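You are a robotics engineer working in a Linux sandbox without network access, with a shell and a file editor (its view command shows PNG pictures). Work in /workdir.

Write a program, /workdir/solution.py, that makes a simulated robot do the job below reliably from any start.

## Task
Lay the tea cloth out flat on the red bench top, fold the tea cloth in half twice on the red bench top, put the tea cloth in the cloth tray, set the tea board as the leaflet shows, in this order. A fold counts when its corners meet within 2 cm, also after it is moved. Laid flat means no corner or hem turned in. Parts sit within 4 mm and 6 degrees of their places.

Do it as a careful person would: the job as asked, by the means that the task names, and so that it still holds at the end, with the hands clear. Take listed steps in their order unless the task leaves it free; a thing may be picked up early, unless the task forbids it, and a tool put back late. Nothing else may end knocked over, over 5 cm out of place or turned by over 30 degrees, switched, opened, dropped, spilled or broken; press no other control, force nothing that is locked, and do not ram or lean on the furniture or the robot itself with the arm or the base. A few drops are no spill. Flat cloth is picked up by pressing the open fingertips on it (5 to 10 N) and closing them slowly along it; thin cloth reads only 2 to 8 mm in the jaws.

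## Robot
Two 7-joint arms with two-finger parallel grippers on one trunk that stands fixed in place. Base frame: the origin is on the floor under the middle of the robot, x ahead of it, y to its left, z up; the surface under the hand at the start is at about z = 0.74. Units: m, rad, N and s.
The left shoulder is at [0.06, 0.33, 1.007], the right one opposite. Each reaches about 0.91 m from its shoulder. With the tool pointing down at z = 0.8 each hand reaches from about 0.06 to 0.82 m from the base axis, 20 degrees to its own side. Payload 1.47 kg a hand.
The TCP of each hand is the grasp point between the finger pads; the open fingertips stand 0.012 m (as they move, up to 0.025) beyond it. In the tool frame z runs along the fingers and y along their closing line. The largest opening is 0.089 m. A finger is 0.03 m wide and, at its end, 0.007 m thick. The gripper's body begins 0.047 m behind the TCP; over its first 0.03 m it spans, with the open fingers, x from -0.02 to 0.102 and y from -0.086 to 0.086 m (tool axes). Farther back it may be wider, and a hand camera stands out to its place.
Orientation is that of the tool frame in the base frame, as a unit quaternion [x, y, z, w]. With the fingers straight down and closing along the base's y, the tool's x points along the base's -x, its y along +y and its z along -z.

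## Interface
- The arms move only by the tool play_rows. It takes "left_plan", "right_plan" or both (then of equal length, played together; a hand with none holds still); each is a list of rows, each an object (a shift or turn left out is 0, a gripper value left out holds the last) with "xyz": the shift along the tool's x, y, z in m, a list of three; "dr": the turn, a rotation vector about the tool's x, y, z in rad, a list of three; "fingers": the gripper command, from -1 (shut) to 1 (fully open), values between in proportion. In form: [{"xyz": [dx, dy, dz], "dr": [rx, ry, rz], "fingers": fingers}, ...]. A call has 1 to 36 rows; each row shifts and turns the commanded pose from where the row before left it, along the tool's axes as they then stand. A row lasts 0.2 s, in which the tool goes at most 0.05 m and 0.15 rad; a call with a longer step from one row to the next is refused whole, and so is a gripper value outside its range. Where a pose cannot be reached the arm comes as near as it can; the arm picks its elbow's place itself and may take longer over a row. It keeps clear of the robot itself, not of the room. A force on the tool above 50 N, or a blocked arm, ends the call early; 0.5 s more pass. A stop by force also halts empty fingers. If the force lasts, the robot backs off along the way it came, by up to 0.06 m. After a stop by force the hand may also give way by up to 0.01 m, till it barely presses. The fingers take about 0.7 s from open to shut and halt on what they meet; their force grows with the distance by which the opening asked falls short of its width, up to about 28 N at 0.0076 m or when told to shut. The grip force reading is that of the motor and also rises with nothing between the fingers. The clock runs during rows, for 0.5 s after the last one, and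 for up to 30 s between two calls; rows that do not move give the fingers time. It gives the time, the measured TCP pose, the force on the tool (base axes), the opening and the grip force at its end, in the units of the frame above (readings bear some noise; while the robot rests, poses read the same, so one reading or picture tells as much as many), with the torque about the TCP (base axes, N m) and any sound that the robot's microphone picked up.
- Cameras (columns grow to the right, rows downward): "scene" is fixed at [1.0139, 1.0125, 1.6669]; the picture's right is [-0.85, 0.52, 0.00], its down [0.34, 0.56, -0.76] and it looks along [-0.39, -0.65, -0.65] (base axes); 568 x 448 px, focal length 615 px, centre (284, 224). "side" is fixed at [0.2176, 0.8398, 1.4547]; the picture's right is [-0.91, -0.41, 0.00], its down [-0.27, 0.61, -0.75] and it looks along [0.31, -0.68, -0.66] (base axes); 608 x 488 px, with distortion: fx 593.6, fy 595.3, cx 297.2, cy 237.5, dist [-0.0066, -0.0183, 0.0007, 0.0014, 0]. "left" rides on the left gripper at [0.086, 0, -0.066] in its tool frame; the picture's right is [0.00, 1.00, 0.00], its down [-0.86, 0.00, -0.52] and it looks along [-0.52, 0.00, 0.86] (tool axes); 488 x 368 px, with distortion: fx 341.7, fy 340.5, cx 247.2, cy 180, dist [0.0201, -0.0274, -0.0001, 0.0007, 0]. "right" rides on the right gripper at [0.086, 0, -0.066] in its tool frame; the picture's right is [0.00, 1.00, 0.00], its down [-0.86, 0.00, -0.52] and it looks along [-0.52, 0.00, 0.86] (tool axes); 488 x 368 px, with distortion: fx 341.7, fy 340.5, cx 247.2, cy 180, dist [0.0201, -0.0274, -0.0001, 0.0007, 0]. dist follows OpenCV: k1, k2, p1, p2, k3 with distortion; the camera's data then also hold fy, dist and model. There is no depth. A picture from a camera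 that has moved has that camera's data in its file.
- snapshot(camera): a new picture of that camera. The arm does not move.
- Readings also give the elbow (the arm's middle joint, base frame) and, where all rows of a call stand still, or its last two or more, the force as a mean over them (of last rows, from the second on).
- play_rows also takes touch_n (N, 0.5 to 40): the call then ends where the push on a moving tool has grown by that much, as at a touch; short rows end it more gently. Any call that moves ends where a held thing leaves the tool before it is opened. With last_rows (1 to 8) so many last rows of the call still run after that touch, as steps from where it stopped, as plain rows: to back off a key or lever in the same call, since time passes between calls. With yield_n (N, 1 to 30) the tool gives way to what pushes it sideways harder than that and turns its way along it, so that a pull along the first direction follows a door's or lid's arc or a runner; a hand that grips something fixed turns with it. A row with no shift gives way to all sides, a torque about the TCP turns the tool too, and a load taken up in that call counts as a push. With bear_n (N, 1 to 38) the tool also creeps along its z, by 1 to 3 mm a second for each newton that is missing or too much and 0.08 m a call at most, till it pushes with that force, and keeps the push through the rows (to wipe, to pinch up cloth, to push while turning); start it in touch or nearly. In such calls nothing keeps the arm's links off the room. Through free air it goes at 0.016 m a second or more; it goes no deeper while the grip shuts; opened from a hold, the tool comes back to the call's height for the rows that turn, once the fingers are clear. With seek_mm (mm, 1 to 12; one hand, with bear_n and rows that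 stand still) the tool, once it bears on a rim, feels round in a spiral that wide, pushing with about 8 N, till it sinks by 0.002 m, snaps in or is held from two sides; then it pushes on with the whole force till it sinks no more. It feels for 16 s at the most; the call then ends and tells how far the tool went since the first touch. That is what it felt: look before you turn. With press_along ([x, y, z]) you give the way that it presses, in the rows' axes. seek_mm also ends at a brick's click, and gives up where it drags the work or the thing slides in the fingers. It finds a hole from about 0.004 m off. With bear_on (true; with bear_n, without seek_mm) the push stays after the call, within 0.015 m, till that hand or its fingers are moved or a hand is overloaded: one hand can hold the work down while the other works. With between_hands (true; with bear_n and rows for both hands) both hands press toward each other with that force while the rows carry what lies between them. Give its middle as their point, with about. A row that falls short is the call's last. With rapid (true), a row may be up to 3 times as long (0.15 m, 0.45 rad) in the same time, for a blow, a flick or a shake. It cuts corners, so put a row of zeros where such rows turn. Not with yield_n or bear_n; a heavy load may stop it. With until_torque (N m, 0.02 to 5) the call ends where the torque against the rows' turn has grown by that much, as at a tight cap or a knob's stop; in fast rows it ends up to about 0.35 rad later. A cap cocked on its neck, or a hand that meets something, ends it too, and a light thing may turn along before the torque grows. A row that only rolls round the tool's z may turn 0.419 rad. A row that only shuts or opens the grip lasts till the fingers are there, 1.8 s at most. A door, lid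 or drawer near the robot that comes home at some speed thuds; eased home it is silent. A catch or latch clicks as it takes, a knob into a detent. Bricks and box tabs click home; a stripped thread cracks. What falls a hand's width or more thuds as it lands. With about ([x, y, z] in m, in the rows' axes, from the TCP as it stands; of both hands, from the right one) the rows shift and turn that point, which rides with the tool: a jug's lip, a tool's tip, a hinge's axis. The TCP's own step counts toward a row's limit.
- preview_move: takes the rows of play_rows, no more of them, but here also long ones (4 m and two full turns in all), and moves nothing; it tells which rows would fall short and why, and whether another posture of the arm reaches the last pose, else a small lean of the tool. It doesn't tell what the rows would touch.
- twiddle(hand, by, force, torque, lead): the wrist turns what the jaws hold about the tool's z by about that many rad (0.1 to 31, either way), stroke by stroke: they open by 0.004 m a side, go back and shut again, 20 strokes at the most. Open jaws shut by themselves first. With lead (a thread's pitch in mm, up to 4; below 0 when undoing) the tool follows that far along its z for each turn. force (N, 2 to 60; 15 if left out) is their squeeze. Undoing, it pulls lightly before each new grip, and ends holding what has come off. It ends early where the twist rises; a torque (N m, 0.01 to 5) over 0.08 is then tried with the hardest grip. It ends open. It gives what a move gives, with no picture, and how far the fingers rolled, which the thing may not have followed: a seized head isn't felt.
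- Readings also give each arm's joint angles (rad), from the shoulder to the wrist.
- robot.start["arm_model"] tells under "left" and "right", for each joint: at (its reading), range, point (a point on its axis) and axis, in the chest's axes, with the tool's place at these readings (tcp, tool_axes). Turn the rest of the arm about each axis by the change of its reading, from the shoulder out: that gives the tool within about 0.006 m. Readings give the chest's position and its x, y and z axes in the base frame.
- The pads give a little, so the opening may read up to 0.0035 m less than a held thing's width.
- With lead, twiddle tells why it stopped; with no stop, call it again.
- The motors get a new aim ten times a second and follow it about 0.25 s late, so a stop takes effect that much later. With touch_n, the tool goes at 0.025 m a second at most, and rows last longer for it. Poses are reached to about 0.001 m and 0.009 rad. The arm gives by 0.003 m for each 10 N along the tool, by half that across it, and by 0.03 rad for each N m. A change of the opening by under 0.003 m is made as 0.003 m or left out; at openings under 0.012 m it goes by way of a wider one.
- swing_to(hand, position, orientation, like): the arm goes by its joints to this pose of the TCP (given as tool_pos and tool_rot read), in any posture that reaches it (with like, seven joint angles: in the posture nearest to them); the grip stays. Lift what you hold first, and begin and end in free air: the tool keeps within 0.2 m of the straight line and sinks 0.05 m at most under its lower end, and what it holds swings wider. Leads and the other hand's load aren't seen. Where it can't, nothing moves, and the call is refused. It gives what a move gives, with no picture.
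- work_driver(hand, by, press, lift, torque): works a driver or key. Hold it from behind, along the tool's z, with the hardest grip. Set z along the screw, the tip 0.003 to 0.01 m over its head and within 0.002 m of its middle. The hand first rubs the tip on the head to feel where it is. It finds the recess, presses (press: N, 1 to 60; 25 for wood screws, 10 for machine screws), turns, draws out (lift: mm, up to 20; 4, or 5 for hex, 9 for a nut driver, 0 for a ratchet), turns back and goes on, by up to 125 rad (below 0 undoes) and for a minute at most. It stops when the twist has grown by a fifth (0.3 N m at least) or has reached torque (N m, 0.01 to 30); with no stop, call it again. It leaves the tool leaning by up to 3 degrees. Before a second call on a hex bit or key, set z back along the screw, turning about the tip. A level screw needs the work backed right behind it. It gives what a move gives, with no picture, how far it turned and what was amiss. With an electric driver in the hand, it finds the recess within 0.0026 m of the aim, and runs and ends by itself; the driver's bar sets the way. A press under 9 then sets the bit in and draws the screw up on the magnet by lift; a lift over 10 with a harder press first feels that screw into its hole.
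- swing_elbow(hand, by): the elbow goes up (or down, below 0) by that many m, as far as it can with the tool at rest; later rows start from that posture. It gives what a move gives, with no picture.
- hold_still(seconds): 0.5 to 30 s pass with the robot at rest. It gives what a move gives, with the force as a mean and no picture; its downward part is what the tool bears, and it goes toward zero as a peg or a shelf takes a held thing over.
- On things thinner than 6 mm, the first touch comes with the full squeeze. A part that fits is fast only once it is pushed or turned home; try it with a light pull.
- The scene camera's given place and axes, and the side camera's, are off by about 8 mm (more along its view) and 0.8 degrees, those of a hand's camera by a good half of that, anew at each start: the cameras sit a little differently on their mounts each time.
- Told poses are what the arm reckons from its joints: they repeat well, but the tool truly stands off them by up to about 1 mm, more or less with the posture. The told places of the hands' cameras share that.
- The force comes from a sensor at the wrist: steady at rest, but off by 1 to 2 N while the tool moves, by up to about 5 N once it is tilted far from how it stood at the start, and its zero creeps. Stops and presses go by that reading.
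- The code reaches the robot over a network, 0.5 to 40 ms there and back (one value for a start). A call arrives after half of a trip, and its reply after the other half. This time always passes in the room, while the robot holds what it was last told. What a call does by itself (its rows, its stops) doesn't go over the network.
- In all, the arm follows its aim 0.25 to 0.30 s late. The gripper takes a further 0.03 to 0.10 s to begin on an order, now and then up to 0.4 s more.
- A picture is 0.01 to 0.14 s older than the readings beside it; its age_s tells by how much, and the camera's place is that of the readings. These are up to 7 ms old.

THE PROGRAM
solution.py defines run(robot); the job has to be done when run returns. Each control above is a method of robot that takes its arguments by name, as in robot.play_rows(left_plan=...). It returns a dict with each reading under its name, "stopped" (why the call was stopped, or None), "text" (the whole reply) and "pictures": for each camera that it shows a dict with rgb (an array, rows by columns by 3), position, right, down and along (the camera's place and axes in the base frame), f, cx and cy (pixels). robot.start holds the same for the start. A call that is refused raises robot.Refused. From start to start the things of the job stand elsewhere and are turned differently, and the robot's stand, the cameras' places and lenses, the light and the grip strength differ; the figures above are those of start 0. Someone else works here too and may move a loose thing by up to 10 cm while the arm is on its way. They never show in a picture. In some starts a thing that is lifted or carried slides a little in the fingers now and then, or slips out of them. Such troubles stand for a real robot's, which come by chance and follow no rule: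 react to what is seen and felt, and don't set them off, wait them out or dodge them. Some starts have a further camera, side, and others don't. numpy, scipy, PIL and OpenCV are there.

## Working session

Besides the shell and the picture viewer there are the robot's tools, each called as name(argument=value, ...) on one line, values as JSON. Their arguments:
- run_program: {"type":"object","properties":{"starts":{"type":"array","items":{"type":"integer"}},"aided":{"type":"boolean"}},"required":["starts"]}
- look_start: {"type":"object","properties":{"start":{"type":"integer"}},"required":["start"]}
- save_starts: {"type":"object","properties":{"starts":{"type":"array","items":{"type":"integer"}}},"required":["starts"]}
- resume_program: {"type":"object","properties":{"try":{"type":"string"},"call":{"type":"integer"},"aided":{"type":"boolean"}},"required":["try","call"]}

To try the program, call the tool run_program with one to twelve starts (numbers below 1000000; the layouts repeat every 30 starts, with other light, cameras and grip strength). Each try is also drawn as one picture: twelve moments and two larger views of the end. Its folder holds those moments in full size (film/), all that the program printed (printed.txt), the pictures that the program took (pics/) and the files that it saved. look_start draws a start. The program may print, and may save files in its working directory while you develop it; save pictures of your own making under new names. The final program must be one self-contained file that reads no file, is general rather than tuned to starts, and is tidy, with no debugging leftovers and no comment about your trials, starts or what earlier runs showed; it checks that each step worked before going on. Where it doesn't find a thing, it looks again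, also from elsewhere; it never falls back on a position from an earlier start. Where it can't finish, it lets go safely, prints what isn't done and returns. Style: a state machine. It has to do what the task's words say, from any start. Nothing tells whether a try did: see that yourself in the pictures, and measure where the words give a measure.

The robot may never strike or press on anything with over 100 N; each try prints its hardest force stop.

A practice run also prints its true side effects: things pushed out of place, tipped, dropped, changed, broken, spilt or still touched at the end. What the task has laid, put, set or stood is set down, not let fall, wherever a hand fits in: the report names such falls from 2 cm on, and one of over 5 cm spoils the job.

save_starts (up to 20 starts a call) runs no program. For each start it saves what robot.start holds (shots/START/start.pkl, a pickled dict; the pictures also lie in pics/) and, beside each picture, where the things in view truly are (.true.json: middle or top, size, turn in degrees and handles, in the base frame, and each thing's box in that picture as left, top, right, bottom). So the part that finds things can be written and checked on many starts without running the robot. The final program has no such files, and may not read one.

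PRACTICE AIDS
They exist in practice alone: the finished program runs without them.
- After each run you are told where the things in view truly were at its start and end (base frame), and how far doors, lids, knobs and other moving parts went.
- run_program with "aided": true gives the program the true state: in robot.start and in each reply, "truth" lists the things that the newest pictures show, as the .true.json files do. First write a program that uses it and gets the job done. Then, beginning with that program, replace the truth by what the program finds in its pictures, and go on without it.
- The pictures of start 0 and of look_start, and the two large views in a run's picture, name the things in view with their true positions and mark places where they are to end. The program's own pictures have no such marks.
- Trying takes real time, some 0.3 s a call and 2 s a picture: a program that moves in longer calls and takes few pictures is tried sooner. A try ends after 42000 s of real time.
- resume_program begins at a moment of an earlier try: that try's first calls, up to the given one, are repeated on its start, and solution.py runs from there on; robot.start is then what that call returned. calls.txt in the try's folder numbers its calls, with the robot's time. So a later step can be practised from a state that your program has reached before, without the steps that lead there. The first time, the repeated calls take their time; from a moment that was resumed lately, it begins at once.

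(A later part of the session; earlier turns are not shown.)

run_program(starts=[660,661,662,663,664,665,666,667,668,669], aided=true)

```text
start 660: the program ran to its end; ended at 239 s after 161 calls; force stops 0; side effects: none; picture: runs/149_start660/film.png
truly, at the start (base frame, m): tea cloth middle [0.613, 0.03, 0.757], its own corners [[0.593, 0.125, 0.745], [0.565, 0.027, 0.741], [0.568, -0.066, 0.741], [0.719, 0.053, 0.741]], 29% lying open; red bench top top [0.725, 0.03, 0.74], turned -90.0 degrees; tray top [0.667, 0.33, 0.745], turned -78.0 degrees; tea board middle [0.428, 0.399, 0.751], turned -85.0 degrees; brewing pot middle [0.789, -0.32, 0.771], turned -50.0 degrees; leaf caddy middle [0.468, -0.125, 0.772], turned -96.0 degrees; tasting cup middle [0.495, -0.243, 0.759], turned -28.0 degrees; tasting cup middle [0.338, -0.113, 0.759], turned 161.0 degrees; tasting cup middle [0.583, -0.18, 0.759], turned -25.0 degrees; tasting cup middle [0.595, -0.495, 0.759], turned -45.0 degrees; tea strainer middle [0.736, -0.121, 0.762], turned 23.0 degrees; pot lid middle [0.415, -0.363, 0.755], turned -73.0 degrees; cloth tray middle [0.667, 0.33, 0.749], turned -78.0 degrees
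truly, at the end (base frame, m): tea cloth middle [0.613, 0.03, 0.757], its own corners [[0.593, 0.125, 0.745], [0.565, 0.027, 0.741], [0.568, -0.066, 0.741], [0.719, 0.053, 0.741]], 29% lying open; red bench top top [0.725, 0.03, 0.74], turned -90.0 degrees; tray top [0.667, 0.33, 0.745], turned -78.0 degrees; tea board middle [0.428, 0.399, 0.751], turned -85.0 degrees; brewing pot middle [0.789, -0.32, 0.771], turned -50.0 degrees; leaf caddy middle [0.484, 0.064, 0.762], turned -32.0 degrees; tasting cup middle [0.495, -0.243, 0.759], turned -28.0 degrees; tasting cup middle [0.338, -0.113, 0.759], turned 161.0 degrees; tasting cup middle [0.583, -0.18, 0.759], turned -25.0 degrees; tasting cup middle [0.595, -0.495, 0.759], turned -45.0 degrees; tea strainer middle [0.736, -0.121, 0.762], turned 23.0 degrees; pot lid middle [0.415, -0.363, 0.755], turned -73.0 degrees

start 661: the program ran to its end; ended at 206 s after 143 calls; force stops 0; side effects: none; picture: runs/149_start661/film.png
truly, at the start (base frame, m): tea cloth middle [0.559, 0.227, 0.76], its own corners [[0.513, 0.313, 0.742], [0.502, 0.216, 0.742], [0.499, 0.16, 0.741], [0.644, 0.213, 0.741]], 24% lying open; red bench top top [0.675, 0.28, 0.74], turned -90.0 degrees; tray top [0.628, 0.624, 0.745], turned -96.0 degrees; tea board middle [0.4, 0.598, 0.751], turned -91.0 degrees; brewing pot middle [0.352, 0.044, 0.771], turned -131.0 degrees; leaf caddy middle [0.545, 0.119, 0.772], turned 142.0 degrees; tasting cup middle [0.385, 0.386, 0.759], turned 25.0 degrees; tasting cup middle [0.429, -0.111, 0.759], turned -3.0 degrees; tasting cup middle [0.518, -0.26, 0.759], turned 180.0 degrees; tasting cup middle [0.628, -0.046, 0.759], turned -149.0 degrees; tea strainer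 middle [0.575, 0.03, 0.762], turned 90.0 degrees; pot lid middle [0.382, 0.156, 0.755], turned -10.0 degrees; cloth tray middle [0.628, 0.624, 0.749], turned -96.0 degrees
truly, at the end (base frame, m): tea cloth middle [0.559, 0.227, 0.76], its own corners [[0.513, 0.313, 0.742], [0.502, 0.216, 0.742], [0.499, 0.16, 0.741], [0.644, 0.213, 0.741]], 24% lying open; red bench top top [0.675, 0.28, 0.74], turned -90.0 degrees; tray top [0.628, 0.624, 0.745], turned -96.0 degrees; tea board middle [0.4, 0.598, 0.751], turned -91.0 degrees; brewing pot middle [0.352, 0.044, 0.771], turned -131.0 degrees; leaf caddy middle [0.545, 0.119, 0.772], turned 142.0 degrees; tasting cup middle [0.561, 0.358, 0.758], turned -30.0 degrees; tasting cup middle [0.429, -0.111, 0.759], turned -3.0 degrees; tasting cup middle [0.518, -0.26, 0.759], turned 180.0 degrees; tasting cup middle [0.628, -0.046, 0.759], turned -149.0 degrees; tea strainer middle [0.575, 0.03, 0.762], turned 90.0 degrees; pot lid middle [0.382, 0.156, 0.755], turned -10.0 degrees; cloth tray middle [0.628, 0.624, 0.749], turned -96.0 degrees

start 662: the program ran to its end; ended at 217 s after 143 calls; force stops 0; side effects: none; picture: runs/149_start662/film.png
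truly, at the start (base frame, m): tea cloth middle [0.424, 0.334, 0.759], its own corners [[0.407, 0.413, 0.743], [0.387, 0.328, 0.741], [0.393, 0.232, 0.741], [0.518, 0.34, 0.741]], 22% lying open; red bench top top [0.575, 0.28, 0.74], turned -90.0 degrees; tray top [0.554, 0.641, 0.745], turned -116.0 degrees; tea board middle [0.299, 0.61, 0.751], turned -94.0 degrees; brewing pot middle [0.317, 0.136, 0.771], turned -165.0 degrees; leaf caddy middle [0.346, -0.098, 0.772], turned -159.0 degrees; tasting cup middle [0.232, 0.026, 0.759], turned -165.0 degrees; tasting cup middle [0.417, 0.095, 0.759], turned 100.0 degrees; tasting cup middle [0.251, -0.13, 0.759], turned 33.0 degrees; tasting cup middle [0.302, 0.021, 0.759], turned -10.0 degrees; tea strainer middle [0.578, -0.057, 0.762], turned 58.0 degrees; pot lid middle [0.278, 0.4, 0.755], turned -163.0 degrees; cloth tray middle [0.554, 0.641, 0.749], turned -116.0 degrees
truly, at the end (base frame, m): tea cloth middle [0.424, 0.334, 0.759], its own corners [[0.407, 0.413, 0.743], [0.387, 0.328, 0.741], [0.393, 0.232, 0.741], [0.518, 0.34, 0.741]], 22% lying open; red bench top top [0.575, 0.28, 0.74], turned -90.0 degrees; tray top [0.554, 0.641, 0.745], turned -116.0 degrees; tea board middle [0.299, 0.61, 0.751], turned -94.0 degrees; brewing pot middle [0.317, 0.136, 0.771], turned -165.0 degrees; leaf caddy middle [0.323, 0.607, 0.784], turned -135.0 degrees; tasting cup middle [0.232, 0.026, 0.759], turned -165.0 degrees; tasting cup middle [0.417, 0.095, 0.759], turned 100.0 degrees; tasting cup middle [0.251, -0.13, 0.759], turned 33.0 degrees; tasting cup middle [0.302, 0.021, 0.759], turned -10.0 degrees; tea strainer middle [0.578, -0.057, 0.762], turned 58.0 degrees; pot lid middle [0.278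, 0.4, 0.755], turned -163.0 degrees; cloth tray middle [0.554, 0.641, 0.749], turned -116.0 degrees

start 663: the program ran to its end; ended at 224 s after 145 calls; force stops 0; side effects: none; picture: runs/149_start663/film.png
truly, at the start (base frame, m): tea cloth middle [0.581, 0.277, 0.766], its own corners [[0.568, 0.375, 0.744], [0.535, 0.293, 0.751], [0.517, 0.187, 0.741], [0.652, 0.271, 0.741]], 21% lying open; red bench top top [0.675, 0.28, 0.74], turned -90.0 degrees; tray top [0.723, 0.614, 0.745], turned -78.0 degrees; tea board middle [0.407, 0.604, 0.751], turned -90.0 degrees; brewing pot middle [0.487, 0.114, 0.771], turned -87.0 degrees; leaf caddy middle [0.696, -0.099, 0.772], turned -10.0 degrees; tasting cup middle [0.35, -0.161, 0.759], turned -19.0 degrees; tasting cup middle [0.388, -0.045, 0.759], turned 15.0 degrees; tasting cup middle [0.557, -0.007, 0.759], turned 154.0 degrees; tasting cup middle [0.513, -0.114, 0.759], turned -148.0 degrees; tea strainer middle [0.603, -0.194, 0.762], turned 83.0 degrees; pot lid middle [0.392, 0.145, 0.755], turned -109.0 degrees; leaflet middle [0.752, 0.214, 0.873], turned -91.0 degrees
truly, at the end (base frame, m): tea cloth middle [0.581, 0.277, 0.766], its own corners [[0.568, 0.375, 0.744], [0.535, 0.293, 0.751], [0.517, 0.187, 0.741], [0.652, 0.271, 0.741]], 21% lying open; red bench top top [0.675, 0.28, 0.74], turned -90.0 degrees; tray top [0.723, 0.614, 0.745], turned -78.0 degrees; tea board middle [0.407, 0.604, 0.751], turned -90.0 degrees; brewing pot middle [0.487, 0.114, 0.771], turned -87.0 degrees; leaf caddy middle [0.696, -0.099, 0.772], turned -10.0 degrees; tasting cup middle [0.35, -0.161, 0.759], turned -19.0 degrees; tasting cup middle [0.429, 0.6, 0.78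], turned 64.0 degrees; tasting cup middle [0.557, -0.007, 0.759], turned 154.0 degrees; tasting cup middle [0.513, -0.114, 0.759], turned -148.0 degrees; tea strainer middle [0.603, -0.194, 0.762], turned 83.0 degrees; pot lid middle [0.392, 0.145, 0.755], turned -109.0 degrees

start 664: the program ran to its end; ended at 371 s after 245 calls; force stops 0; side effects: none; picture: runs/149_start664/film.png
truly, at the start (base frame, m): tea cloth middle [0.512, -0.081, 0.756], its own corners [[0.51, 0.021, 0.741], [0.454, -0.047, 0.744], [0.437, -0.14, 0.741], [0.605, -0.126, 0.741]], 27% lying open; red bench top top [0.625, -0.07, 0.74], turned -90.0 degrees; tray top [0.699, 0.259, 0.745], turned -92.0 degrees; tea board middle [0.334, 0.207, 0.751], turned 79.0 degrees; brewing pot middle [0.441, -0.252, 0.771], turned -2.0 degrees; leaf caddy middle [0.265, -0.307, 0.772], turned -83.0 degrees; tasting cup middle [0.608, -0.369, 0.759], turned 133.0 degrees; tasting cup middle [0.276, -0.528, 0.759], turned 102.0 degrees; tasting cup middle [0.648, -0.234, 0.759], turned 61.0 degrees; tasting cup middle [0.465, -0.417, 0.759], turned -126.0 degrees; tea strainer middle [0.348, -0.268, 0.762], turned -31.0 degrees; pot lid middle [0.578, -0.532, 0.755], turned 126.0 degrees
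truly, at the end (base frame, m): tea cloth middle [0.512, -0.081, 0.756], its own corners [[0.51, 0.021, 0.741], [0.454, -0.047, 0.744], [0.437, -0.14, 0.741], [0.605, -0.126, 0.741]], 27% lying open; red bench top top [0.625, -0.07, 0.74], turned -90.0 degrees; tray top [0.699, 0.259, 0.745], turned -92.0 degrees; tea board middle [0.334, 0.207, 0.751], turned 79.0 degrees; brewing pot middle [0.37, -0.06, 0.769], turned 113.0 degrees; leaf caddy middle [0.265, -0.307, 0.772], turned -83.0 degrees; tasting cup middle [0.608, -0.369, 0.759], turned 133.0 degrees; tasting cup middle [0.276, -0.528, 0.759], turned 102.0 degrees; tasting cup middle [0.648, -0.234, 0.759], turned 61.0 degrees; tasting cup middle [0.465, -0.417, 0.759], turned -126.0 degrees; tea strainer middle [0.348, -0.268, 0.762], turned -31.0 degrees; pot lid middle [0.578, -0.532, 0.755], turned 126.0 degrees
wake: the grip on the pot is not right

start 665: the program ran to its end; ended at 217 s after 143 calls; force stops 0; side effects: none; picture: runs/149_start665/film.png
truly, at the start (base frame, m): tea cloth middle [0.573, 0.291, 0.756], its own corners [[0.555, 0.385, 0.747], [0.529, 0.293, 0.741], [0.51, 0.202, 0.741], [0.673, 0.295, 0.741]], 30% lying open; red bench top top [0.675, 0.28, 0.74], turned -90.0 degrees; tray top [0.64, 0.519, 0.745], turned -81.0 degrees; tea board middle [0.405, 0.591, 0.751], turned -94.0 degrees; brewing pot middle [0.52, 0.038, 0.771], turned -34.0 degrees; leaf caddy middle [0.507, -0.207, 0.772], turned -29.0 degrees; tasting cup middle [0.378, 0.143, 0.759], turned 106.0 degrees; tasting cup middle [0.688, 0.05, 0.759], turned -54.0 degrees; tasting cup middle [0.392, -0.092, 0.759], turned -167.0 degrees; tasting cup middle [0.519, -0.049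, 0.759], turned -100.0 degrees; tea strainer middle [0.646, -0.054, 0.762], turned -55.0 degrees; pot lid middle [0.642, 0.194, 0.755], turned -4.0 degrees; cloth tray middle [0.64, 0.519, 0.749], turned -81.0 degrees
truly, at the end (base frame, m): tea cloth middle [0.573, 0.291, 0.756], its own corners [[0.555, 0.385, 0.747], [0.529, 0.293, 0.741], [0.51, 0.202, 0.741], [0.673, 0.295, 0.741]], 30% lying open; red bench top top [0.675, 0.28, 0.74], turned -90.0 degrees; tray top [0.64, 0.519, 0.745], turned -81.0 degrees; tea board middle [0.405, 0.591, 0.751], turned -94.0 degrees; brewing pot middle [0.52, 0.038, 0.771], turned -34.0 degrees; leaf caddy middle [0.507, -0.207, 0.772], turned -29.0 degrees; tasting cup middle [0.378, 0.143, 0.759], turned 106.0 degrees; tasting cup middle [0.688, 0.05, 0.759], turned -54.0 degrees; tasting cup middle [0.392, -0.092, 0.759], turned -167.0 degrees; tasting cup middle [0.519, -0.049, 0.759], turned -100.0 degrees; tea strainer middle [0.446, 0.002, 0.767], turned -39.0 degrees; pot lid middle [0.642, 0.194, 0.755], turned -4.0 degrees; cloth tray middle [0.64, 0.519, 0.749], turned -81.0 degrees

start 666: the program ran to its end; ended at 243 s after 161 calls; force stops 0; side effects: none; picture: runs/149_start666/film.png
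truly, at the start (base frame, m): tea cloth middle [0.676, 0.258, 0.758], its own corners [[0.63, 0.337, 0.748], [0.624, 0.245, 0.741], [0.65, 0.155, 0.741], [0.764, 0.299, 0.741]], 26% lying open; red bench top top [0.775, 0.23, 0.74], turned -90.0 degrees; tray top [0.775, 0.59, 0.745], turned -93.0 degrees; tea board middle [0.491, 0.565, 0.751], turned -93.0 degrees; brewing pot middle [0.536, 0.004, 0.771], turned -94.0 degrees; leaf caddy middle [0.66, -0.177, 0.772], turned -104.0 degrees; tasting cup middle [0.456, 0.228, 0.759], turned 170.0 degrees; tasting cup middle [0.505, 0.102, 0.759], turned 127.0 degrees; tasting cup middle [0.448, -0.082, 0.759], turned -120.0 degrees; tasting cup middle [0.713, 0.022, 0.759], turned 70.0 degrees; tea strainer middle [0.531, -0.151, 0.762], turned 78.0 degrees; pot lid middle [0.487, 0.324, 0.755], turned 27.0 degrees
truly, at the end (base frame, m): tea cloth middle [0.676, 0.258, 0.758], its own corners [[0.63, 0.337, 0.748], [0.624, 0.245, 0.741], [0.65, 0.155, 0.741], [0.764, 0.299, 0.741]], 26% lying open; red bench top top [0.775, 0.23, 0.74], turned -90.0 degrees; tray top [0.775, 0.59, 0.745], turned -93.0 degrees; tea board middle [0.491, 0.565, 0.751], turned -93.0 degrees; brewing pot middle [0.536, 0.004, 0.771], turned -94.0 degrees; leaf caddy middle [0.54, 0.203, 0.762], turned -31.0 degrees; tasting cup middle [0.456, 0.228, 0.759], turned 170.0 degrees; tasting cup middle [0.505, 0.102, 0.759], turned 127.0 degrees; tasting cup middle [0.448, -0.082, 0.759], turned -120.0 degrees; tasting cup middle [0.713, 0.022, 0.759], turned 70.0 degrees; tea strainer middle [0.531, -0.151, 0.762], turned 78.0 degrees; pot lid middle [0.487, 0.324, 0.755], turned 27.0 degrees

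start 667: the program ran to its end; ended at 149 s after 108 calls; force stops 0; side effects: none; picture: runs/149_start667/film.png
truly, at the start (base frame, m): tea cloth middle [0.622, 0.405, 0.758], its own corners [[0.636, 0.487, 0.746], [0.574, 0.431, 0.743], [0.559, 0.336, 0.741], [0.704, 0.379, 0.741]], 22% lying open; red bench top top [0.725, 0.38, 0.74], turned -90.0 degrees; tray top [0.678, 0.738, 0.745], turned -79.0 degrees; tea board middle [0.45, 0.727, 0.751], turned -90.0 degrees; brewing pot middle [0.664, 0.238, 0.771], turned -24.0 degrees; leaf caddy middle [0.517, 0.163, 0.772], turned 164.0 degrees; tasting cup middle [0.624, 0.001, 0.759], turned 120.0 degrees; tasting cup middle [0.41, 0.315, 0.759], turned 118.0 degrees; tasting cup middle [0.536, 0.042, 0.759], turned 52.0 degrees; tasting cup middle [0.451, -0.056, 0.759], turned 16.0 degrees; tea strainer middle [0.667, 0.098, 0.762], turned -138.0 degrees; pot lid middle [0.532, -0.077, 0.755], turned -9.0 degrees
truly, at the end (base frame, m): tea cloth middle [0.622, 0.405, 0.758], its own corners [[0.636, 0.487, 0.746], [0.574, 0.431, 0.743], [0.559, 0.336, 0.741], [0.704, 0.379, 0.741]], 22% lying open; red bench top top [0.725, 0.38, 0.74], turned -90.0 degrees; tray top [0.678, 0.738, 0.745], turned -79.0 degrees; tea board middle [0.45, 0.727, 0.751], turned -90.0 degrees; brewing pot middle [0.664, 0.238, 0.771], turned -24.0 degrees; leaf caddy middle [0.517, 0.163, 0.772], turned 164.0 degrees; tasting cup middle [0.624, 0.001, 0.759], turned 120.0 degrees; tasting cup middle [0.574, 0.275, 0.759], turned 174.0 degrees; tasting cup middle [0.536, 0.042, 0.759], turned 52.0 degrees; tasting cup middle [0.451, -0.056, 0.759], turned 16.0 degrees; tea strainer middle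 [0.667, 0.098, 0.762], turned -138.0 degrees; pot lid middle [0.532, -0.077, 0.755], turned -9.0 degrees

start 668: the program ran to its end; ended at 352 s after 242 calls; force stops 0; side effects: none; picture: runs/149_start668/film.png
truly, at the start (base frame, m): tea cloth middle [0.501, 0.036, 0.759], its own corners [[0.471, 0.122, 0.746], [0.45, 0.027, 0.741], [0.454, -0.044, 0.741], [0.579, 0.053, 0.741]], 21% lying open; red bench top top [0.625, 0.03, 0.74], turned -90.0 degrees; tray top [0.669, 0.295, 0.745], turned -107.0 degrees; tea board middle [0.349, 0.399, 0.751], turned -97.0 degrees; brewing pot middle [0.374, -0.094, 0.771], turned 120.0 degrees; leaf caddy middle [0.332, -0.394, 0.772], turned 180.0 degrees; tasting cup middle [0.463, -0.182, 0.759], turned -103.0 degrees; tasting cup middle [0.66, -0.232, 0.759], turned 76.0 degrees; tasting cup middle [0.59, -0.337, 0.759], turned 146.0 degrees; tasting cup middle [0.279, -0.298, 0.759], turned 82.0 degrees; tea strainer middle [0.574, -0.449, 0.762], turned 20.0 degrees; pot lid middle [0.448, -0.303, 0.755], turned -93.0 degrees; cloth tray middle [0.669, 0.295, 0.749], turned -107.0 degrees
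truly, at the end (base frame, m): tea cloth middle [0.501, 0.036, 0.759], its own corners [[0.471, 0.122, 0.746], [0.45, 0.027, 0.741], [0.454, -0.044, 0.741], [0.579, 0.053, 0.741]], 21% lying open; red bench top top [0.625, 0.03, 0.74], turned -90.0 degrees; tray top [0.669, 0.295, 0.745], turned -107.0 degrees; tea board middle [0.349, 0.399, 0.751], turned -97.0 degrees; brewing pot middle [0.374, -0.094, 0.771], turned 120.0 degrees; leaf caddy middle [0.537, 0.154, 0.762], turned 159.0 degrees; tasting cup middle [0.463, -0.182, 0.759], turned -103.0 degrees; tasting cup middle [0.66, -0.232, 0.759], turned 76.0 degrees; tasting cup middle [0.59, -0.337, 0.759], turned 146.0 degrees; tasting cup middle [0.279, -0.298, 0.759], turned 82.0 degrees; tea strainer middle [0.574, -0.449, 0.762], turned 20.0 degrees; pot lid middle [0.448, -0.303, 0.755], turned -93.0 degrees
wake: the hand met something over the caddy

start 669: the program ran to its end; ended at 268 s after 177 calls; force stops 0; side effects: none; picture: runs/149_start669/film.png
truly, at the start (base frame, m): tea cloth middle [0.506, -0.036, 0.763], its own corners [[0.491, 0.062, 0.741], [0.457, -0.034, 0.751], [0.448, -0.115, 0.741], [0.588, -0.014, 0.743]], 20% lying open; red bench top top [0.725, 0.03, 0.74], turned -90.0 degrees; tray top [0.672, 0.292, 0.745], turned -91.0 degrees; tea board middle [0.442, 0.287, 0.751], turned -98.0 degrees; brewing pot middle [0.67, -0.285, 0.771], turned -132.0 degrees; leaf caddy middle [0.587, -0.145, 0.772], turned -177.0 degrees; tasting cup middle [0.496, -0.534, 0.759], turned 5.0 degrees; tasting cup middle [0.412, -0.312, 0.759], turned 139.0 degrees; tasting cup middle [0.693, -0.416, 0.759], turned -79.0 degrees; tasting cup middle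 [0.489, -0.395, 0.759], turned -146.0 degrees; tea strainer middle [0.415, -0.159, 0.762], turned -159.0 degrees; pot lid middle [0.408, 0.048, 0.755], turned 124.0 degrees; cloth tray middle [0.672, 0.292, 0.749], turned -91.0 degrees
truly, at the end (base frame, m): tea cloth middle [0.506, -0.036, 0.763], its own corners [[0.491, 0.062, 0.741], [0.457, -0.034, 0.751], [0.448, -0.115, 0.741], [0.588, -0.014, 0.743]], 20% lying open; red bench top top [0.725, 0.03, 0.74], turned -90.0 degrees; tray top [0.672, 0.292, 0.745], turned -91.0 degrees; tea board middle [0.442, 0.287, 0.751], turned -98.0 degrees; brewing pot middle [0.67, -0.285, 0.771], turned -132.0 degrees; leaf caddy middle [0.587, -0.145, 0.772], turned -177.0 degrees; tasting cup middle [0.496, -0.534, 0.759], turned 5.0 degrees; tasting cup middle [0.465, 0.285, 0.78], turned 173.0 degrees; tasting cup middle [0.693, -0.416, 0.759], turned -79.0 degrees; tasting cup middle [0.489, -0.395, 0.759], turned -146.0 degrees; tea strainer middle [0.415, -0.159, 0.762], turned -159.0 degrees; pot lid middle [0.408, 0.048, 0.755], turned 124.0 degrees
```

```bash
cd /workdir; cp solution_146.py solution.py; for d in runs/149_*; do echo "== $d"; grep -E "^(> |posture|   true|raising|TROUBLE|Traceback|.*Error|width|SHORT|survey)" $d/log.txt | cut -c1-200; done; tail -12 runs/149_start662/log.txt
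```

```text
== runs/149_start660
> wake call 0 t .0 wall 0
survey 8 0
> survey call 82 t 126.6 wall 130
survey 7 0
survey 8 0
> set_board call 161 t 239.3 wall 265
== runs/149_start661
> wake call 0 t .0 wall 0
survey 8 0
> survey call 76 t 115.5 wall 125
survey 7 0
survey 7 0
> raise_part call 143 t 205.5 wall 224
Traceback (most recent call last):
_pickle.PicklingError: Can't pickle <class '<run_path>.Kind'>: import of module '<run_path>' failed
== runs/149_start662
> wake call 0 t .0 wall 0
survey 8 0
> survey call 76 t 123.4 wall 129
survey 7 0
survey 7 0
> raise_part call 143 t 217.2 wall 240
Traceback (most recent call last):
_pickle.PicklingError: Can't pickle <class '<run_path>.Kind'>: import of module '<run_path>' failed
== runs/149_start663
> wake call 0 t .0 wall 0
survey 8 0
> survey call 78 t 130.8 wall 139
survey 7 0
survey 7 0
> raise_part call 145 t 223.8 wall 252
Traceback (most recent call last):
_pickle.PicklingError: Can't pickle <class '<run_path>.Kind'>: import of module '<run_path>' failed
== runs/149_start664
> wake call 0 t .0 wall 0
survey 8 0
width .0
TROUBLE the grip on the pot is not right [ .44  -.252  .846] [ .492 -.55   1.08 ] call 69
> wake call 72 t 111.0 wall 104
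survey 8 0
> survey call 172 t 271.0 wall 267
survey 5 0
survey 7 0
> raise_part call 245 t 370.8 wall 374
Traceback (most recent call last):
_pickle.PicklingError: Can't pickle <class '<run_path>.Kind'>: import of module '<run_path>' failed
== runs/149_start665
> wake call 0 t .0 wall 0
survey 8 0
> survey call 76 t 121.8 wall 134
survey 7 0
survey 7 0
> raise_part call 143 t 217.0 wall 240
Traceback (most recent call last):
_pickle.PicklingError: Can't pickle <class '<run_path>.Kind'>: import of module '<run_path>' failed
== runs/149_start666
> wake call 0 t .0 wall 0
survey 8 0
> survey call 94 t 149.5 wall 151
survey 7 0
survey 8 0
> set_board call 161 t 242.7 wall 262
== runs/149_start667
> wake call 0 t .0 wall 0
survey 8 0
> survey call 77 t 110.9 wall 117
survey 8 0
> set_board call 108 t 149.1 wall 166
== runs/149_start668
> wake call 0 t .0 wall 0
survey 8 0
TROUBLE the hand met something over the caddy [.42 .58 1.08] [ .331 -.396  .894] call 67
> wake call 70 t 95.9 wall 106
survey 8 0
> survey call 170 t 254.6 wall 259
survey 7 0
survey 7 0
> raise_part call 242 t 352.1 wall 366
Traceback (most recent call last):
_pickle.PicklingError: Can't pickle <class '<run_path>.Kind'>: import of module '<run_path>' failed
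== runs/149_start669
> wake call 0 t .0 wall 0
survey 8 0
> survey call 98 t 154.2 wall 168
survey 7 0
survey 7 0
> raise_part call 177 t 267.7 wall 300
Traceback (most recent call last):
_pickle.PicklingError: Can't pickle <class '<run_path>.Kind'>: import of module '<run_path>' failed
         ~~~~~~~~~~~~~~~~~~~~~~~~^^
  File "solution.py" line 2095 in work
    dbg(enter self state)
    ~~~^^^^^^^^^^^^^^^^^^^^
  File "solution.py" line 2306 in dbg
    def dbg(f *args): return f(*args)
                              ~^^^^^^^
  File "solution.py" line 2407 in enter
    pickle.dump((state a.robot.n a.mounts a.rest {k: flat_state(v) for k v in job.bench.__dict__.items() if k != 'arms'} keep) open('state%.1f.pkl' % a.last['time'] 'wb'))
    ~~~~~~~~~~~^^^^^^^^^^^^^^^^^^^^^^^^^^^^^^^^^^^^^^^^^^^^^^^^^^^^^^^^^^^^^^^^^^^^^^^^^^^^^^^^^^^^^^^^^^^^^^^^^^^^^^^^^^^^^^^^^^^^^^^^^^^^^^^^^^^^^^^^^^^^^^^^^^^^^^^^^^^^^^^^^^^^
_pickle.PicklingError: Can't pickle <class '<run_path>.Kind'>: import of module '<run_path>' failed
```

```bash
cd /workdir; cmp solution.py solution_146.py && echo same; ls; wc -l solution.py dev/m_*.py dev/x_dbg.py
```

```text
same
dev
dev_075
dev_086
dev_087
dev_094
dev_099
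dev_100
dev_106
dev_119
dev_123
dev_127
dev_131
dev_132
dev_135
dev_138
dev_146
pics
runs
shots
solution.py
solution_138.py
solution_146.py
start0
view
  2150 solution.py
   154 dev/m_arm.py
   423 dev/m_bench.py
   877 dev/m_cloth.py
   153 dev/m_geo.py
   245 dev/m_job.py
   340 dev/m_parts.py
   101 dev/m_view.py
   130 dev/x_dbg.py
  4573 total
```

save_starts(starts=[0])

```text
shots/0: start.pkl, pics/000_scene.true.json, pics/000_right.true.json, pics/000_left.true.json, pics/000_side.true.json
```

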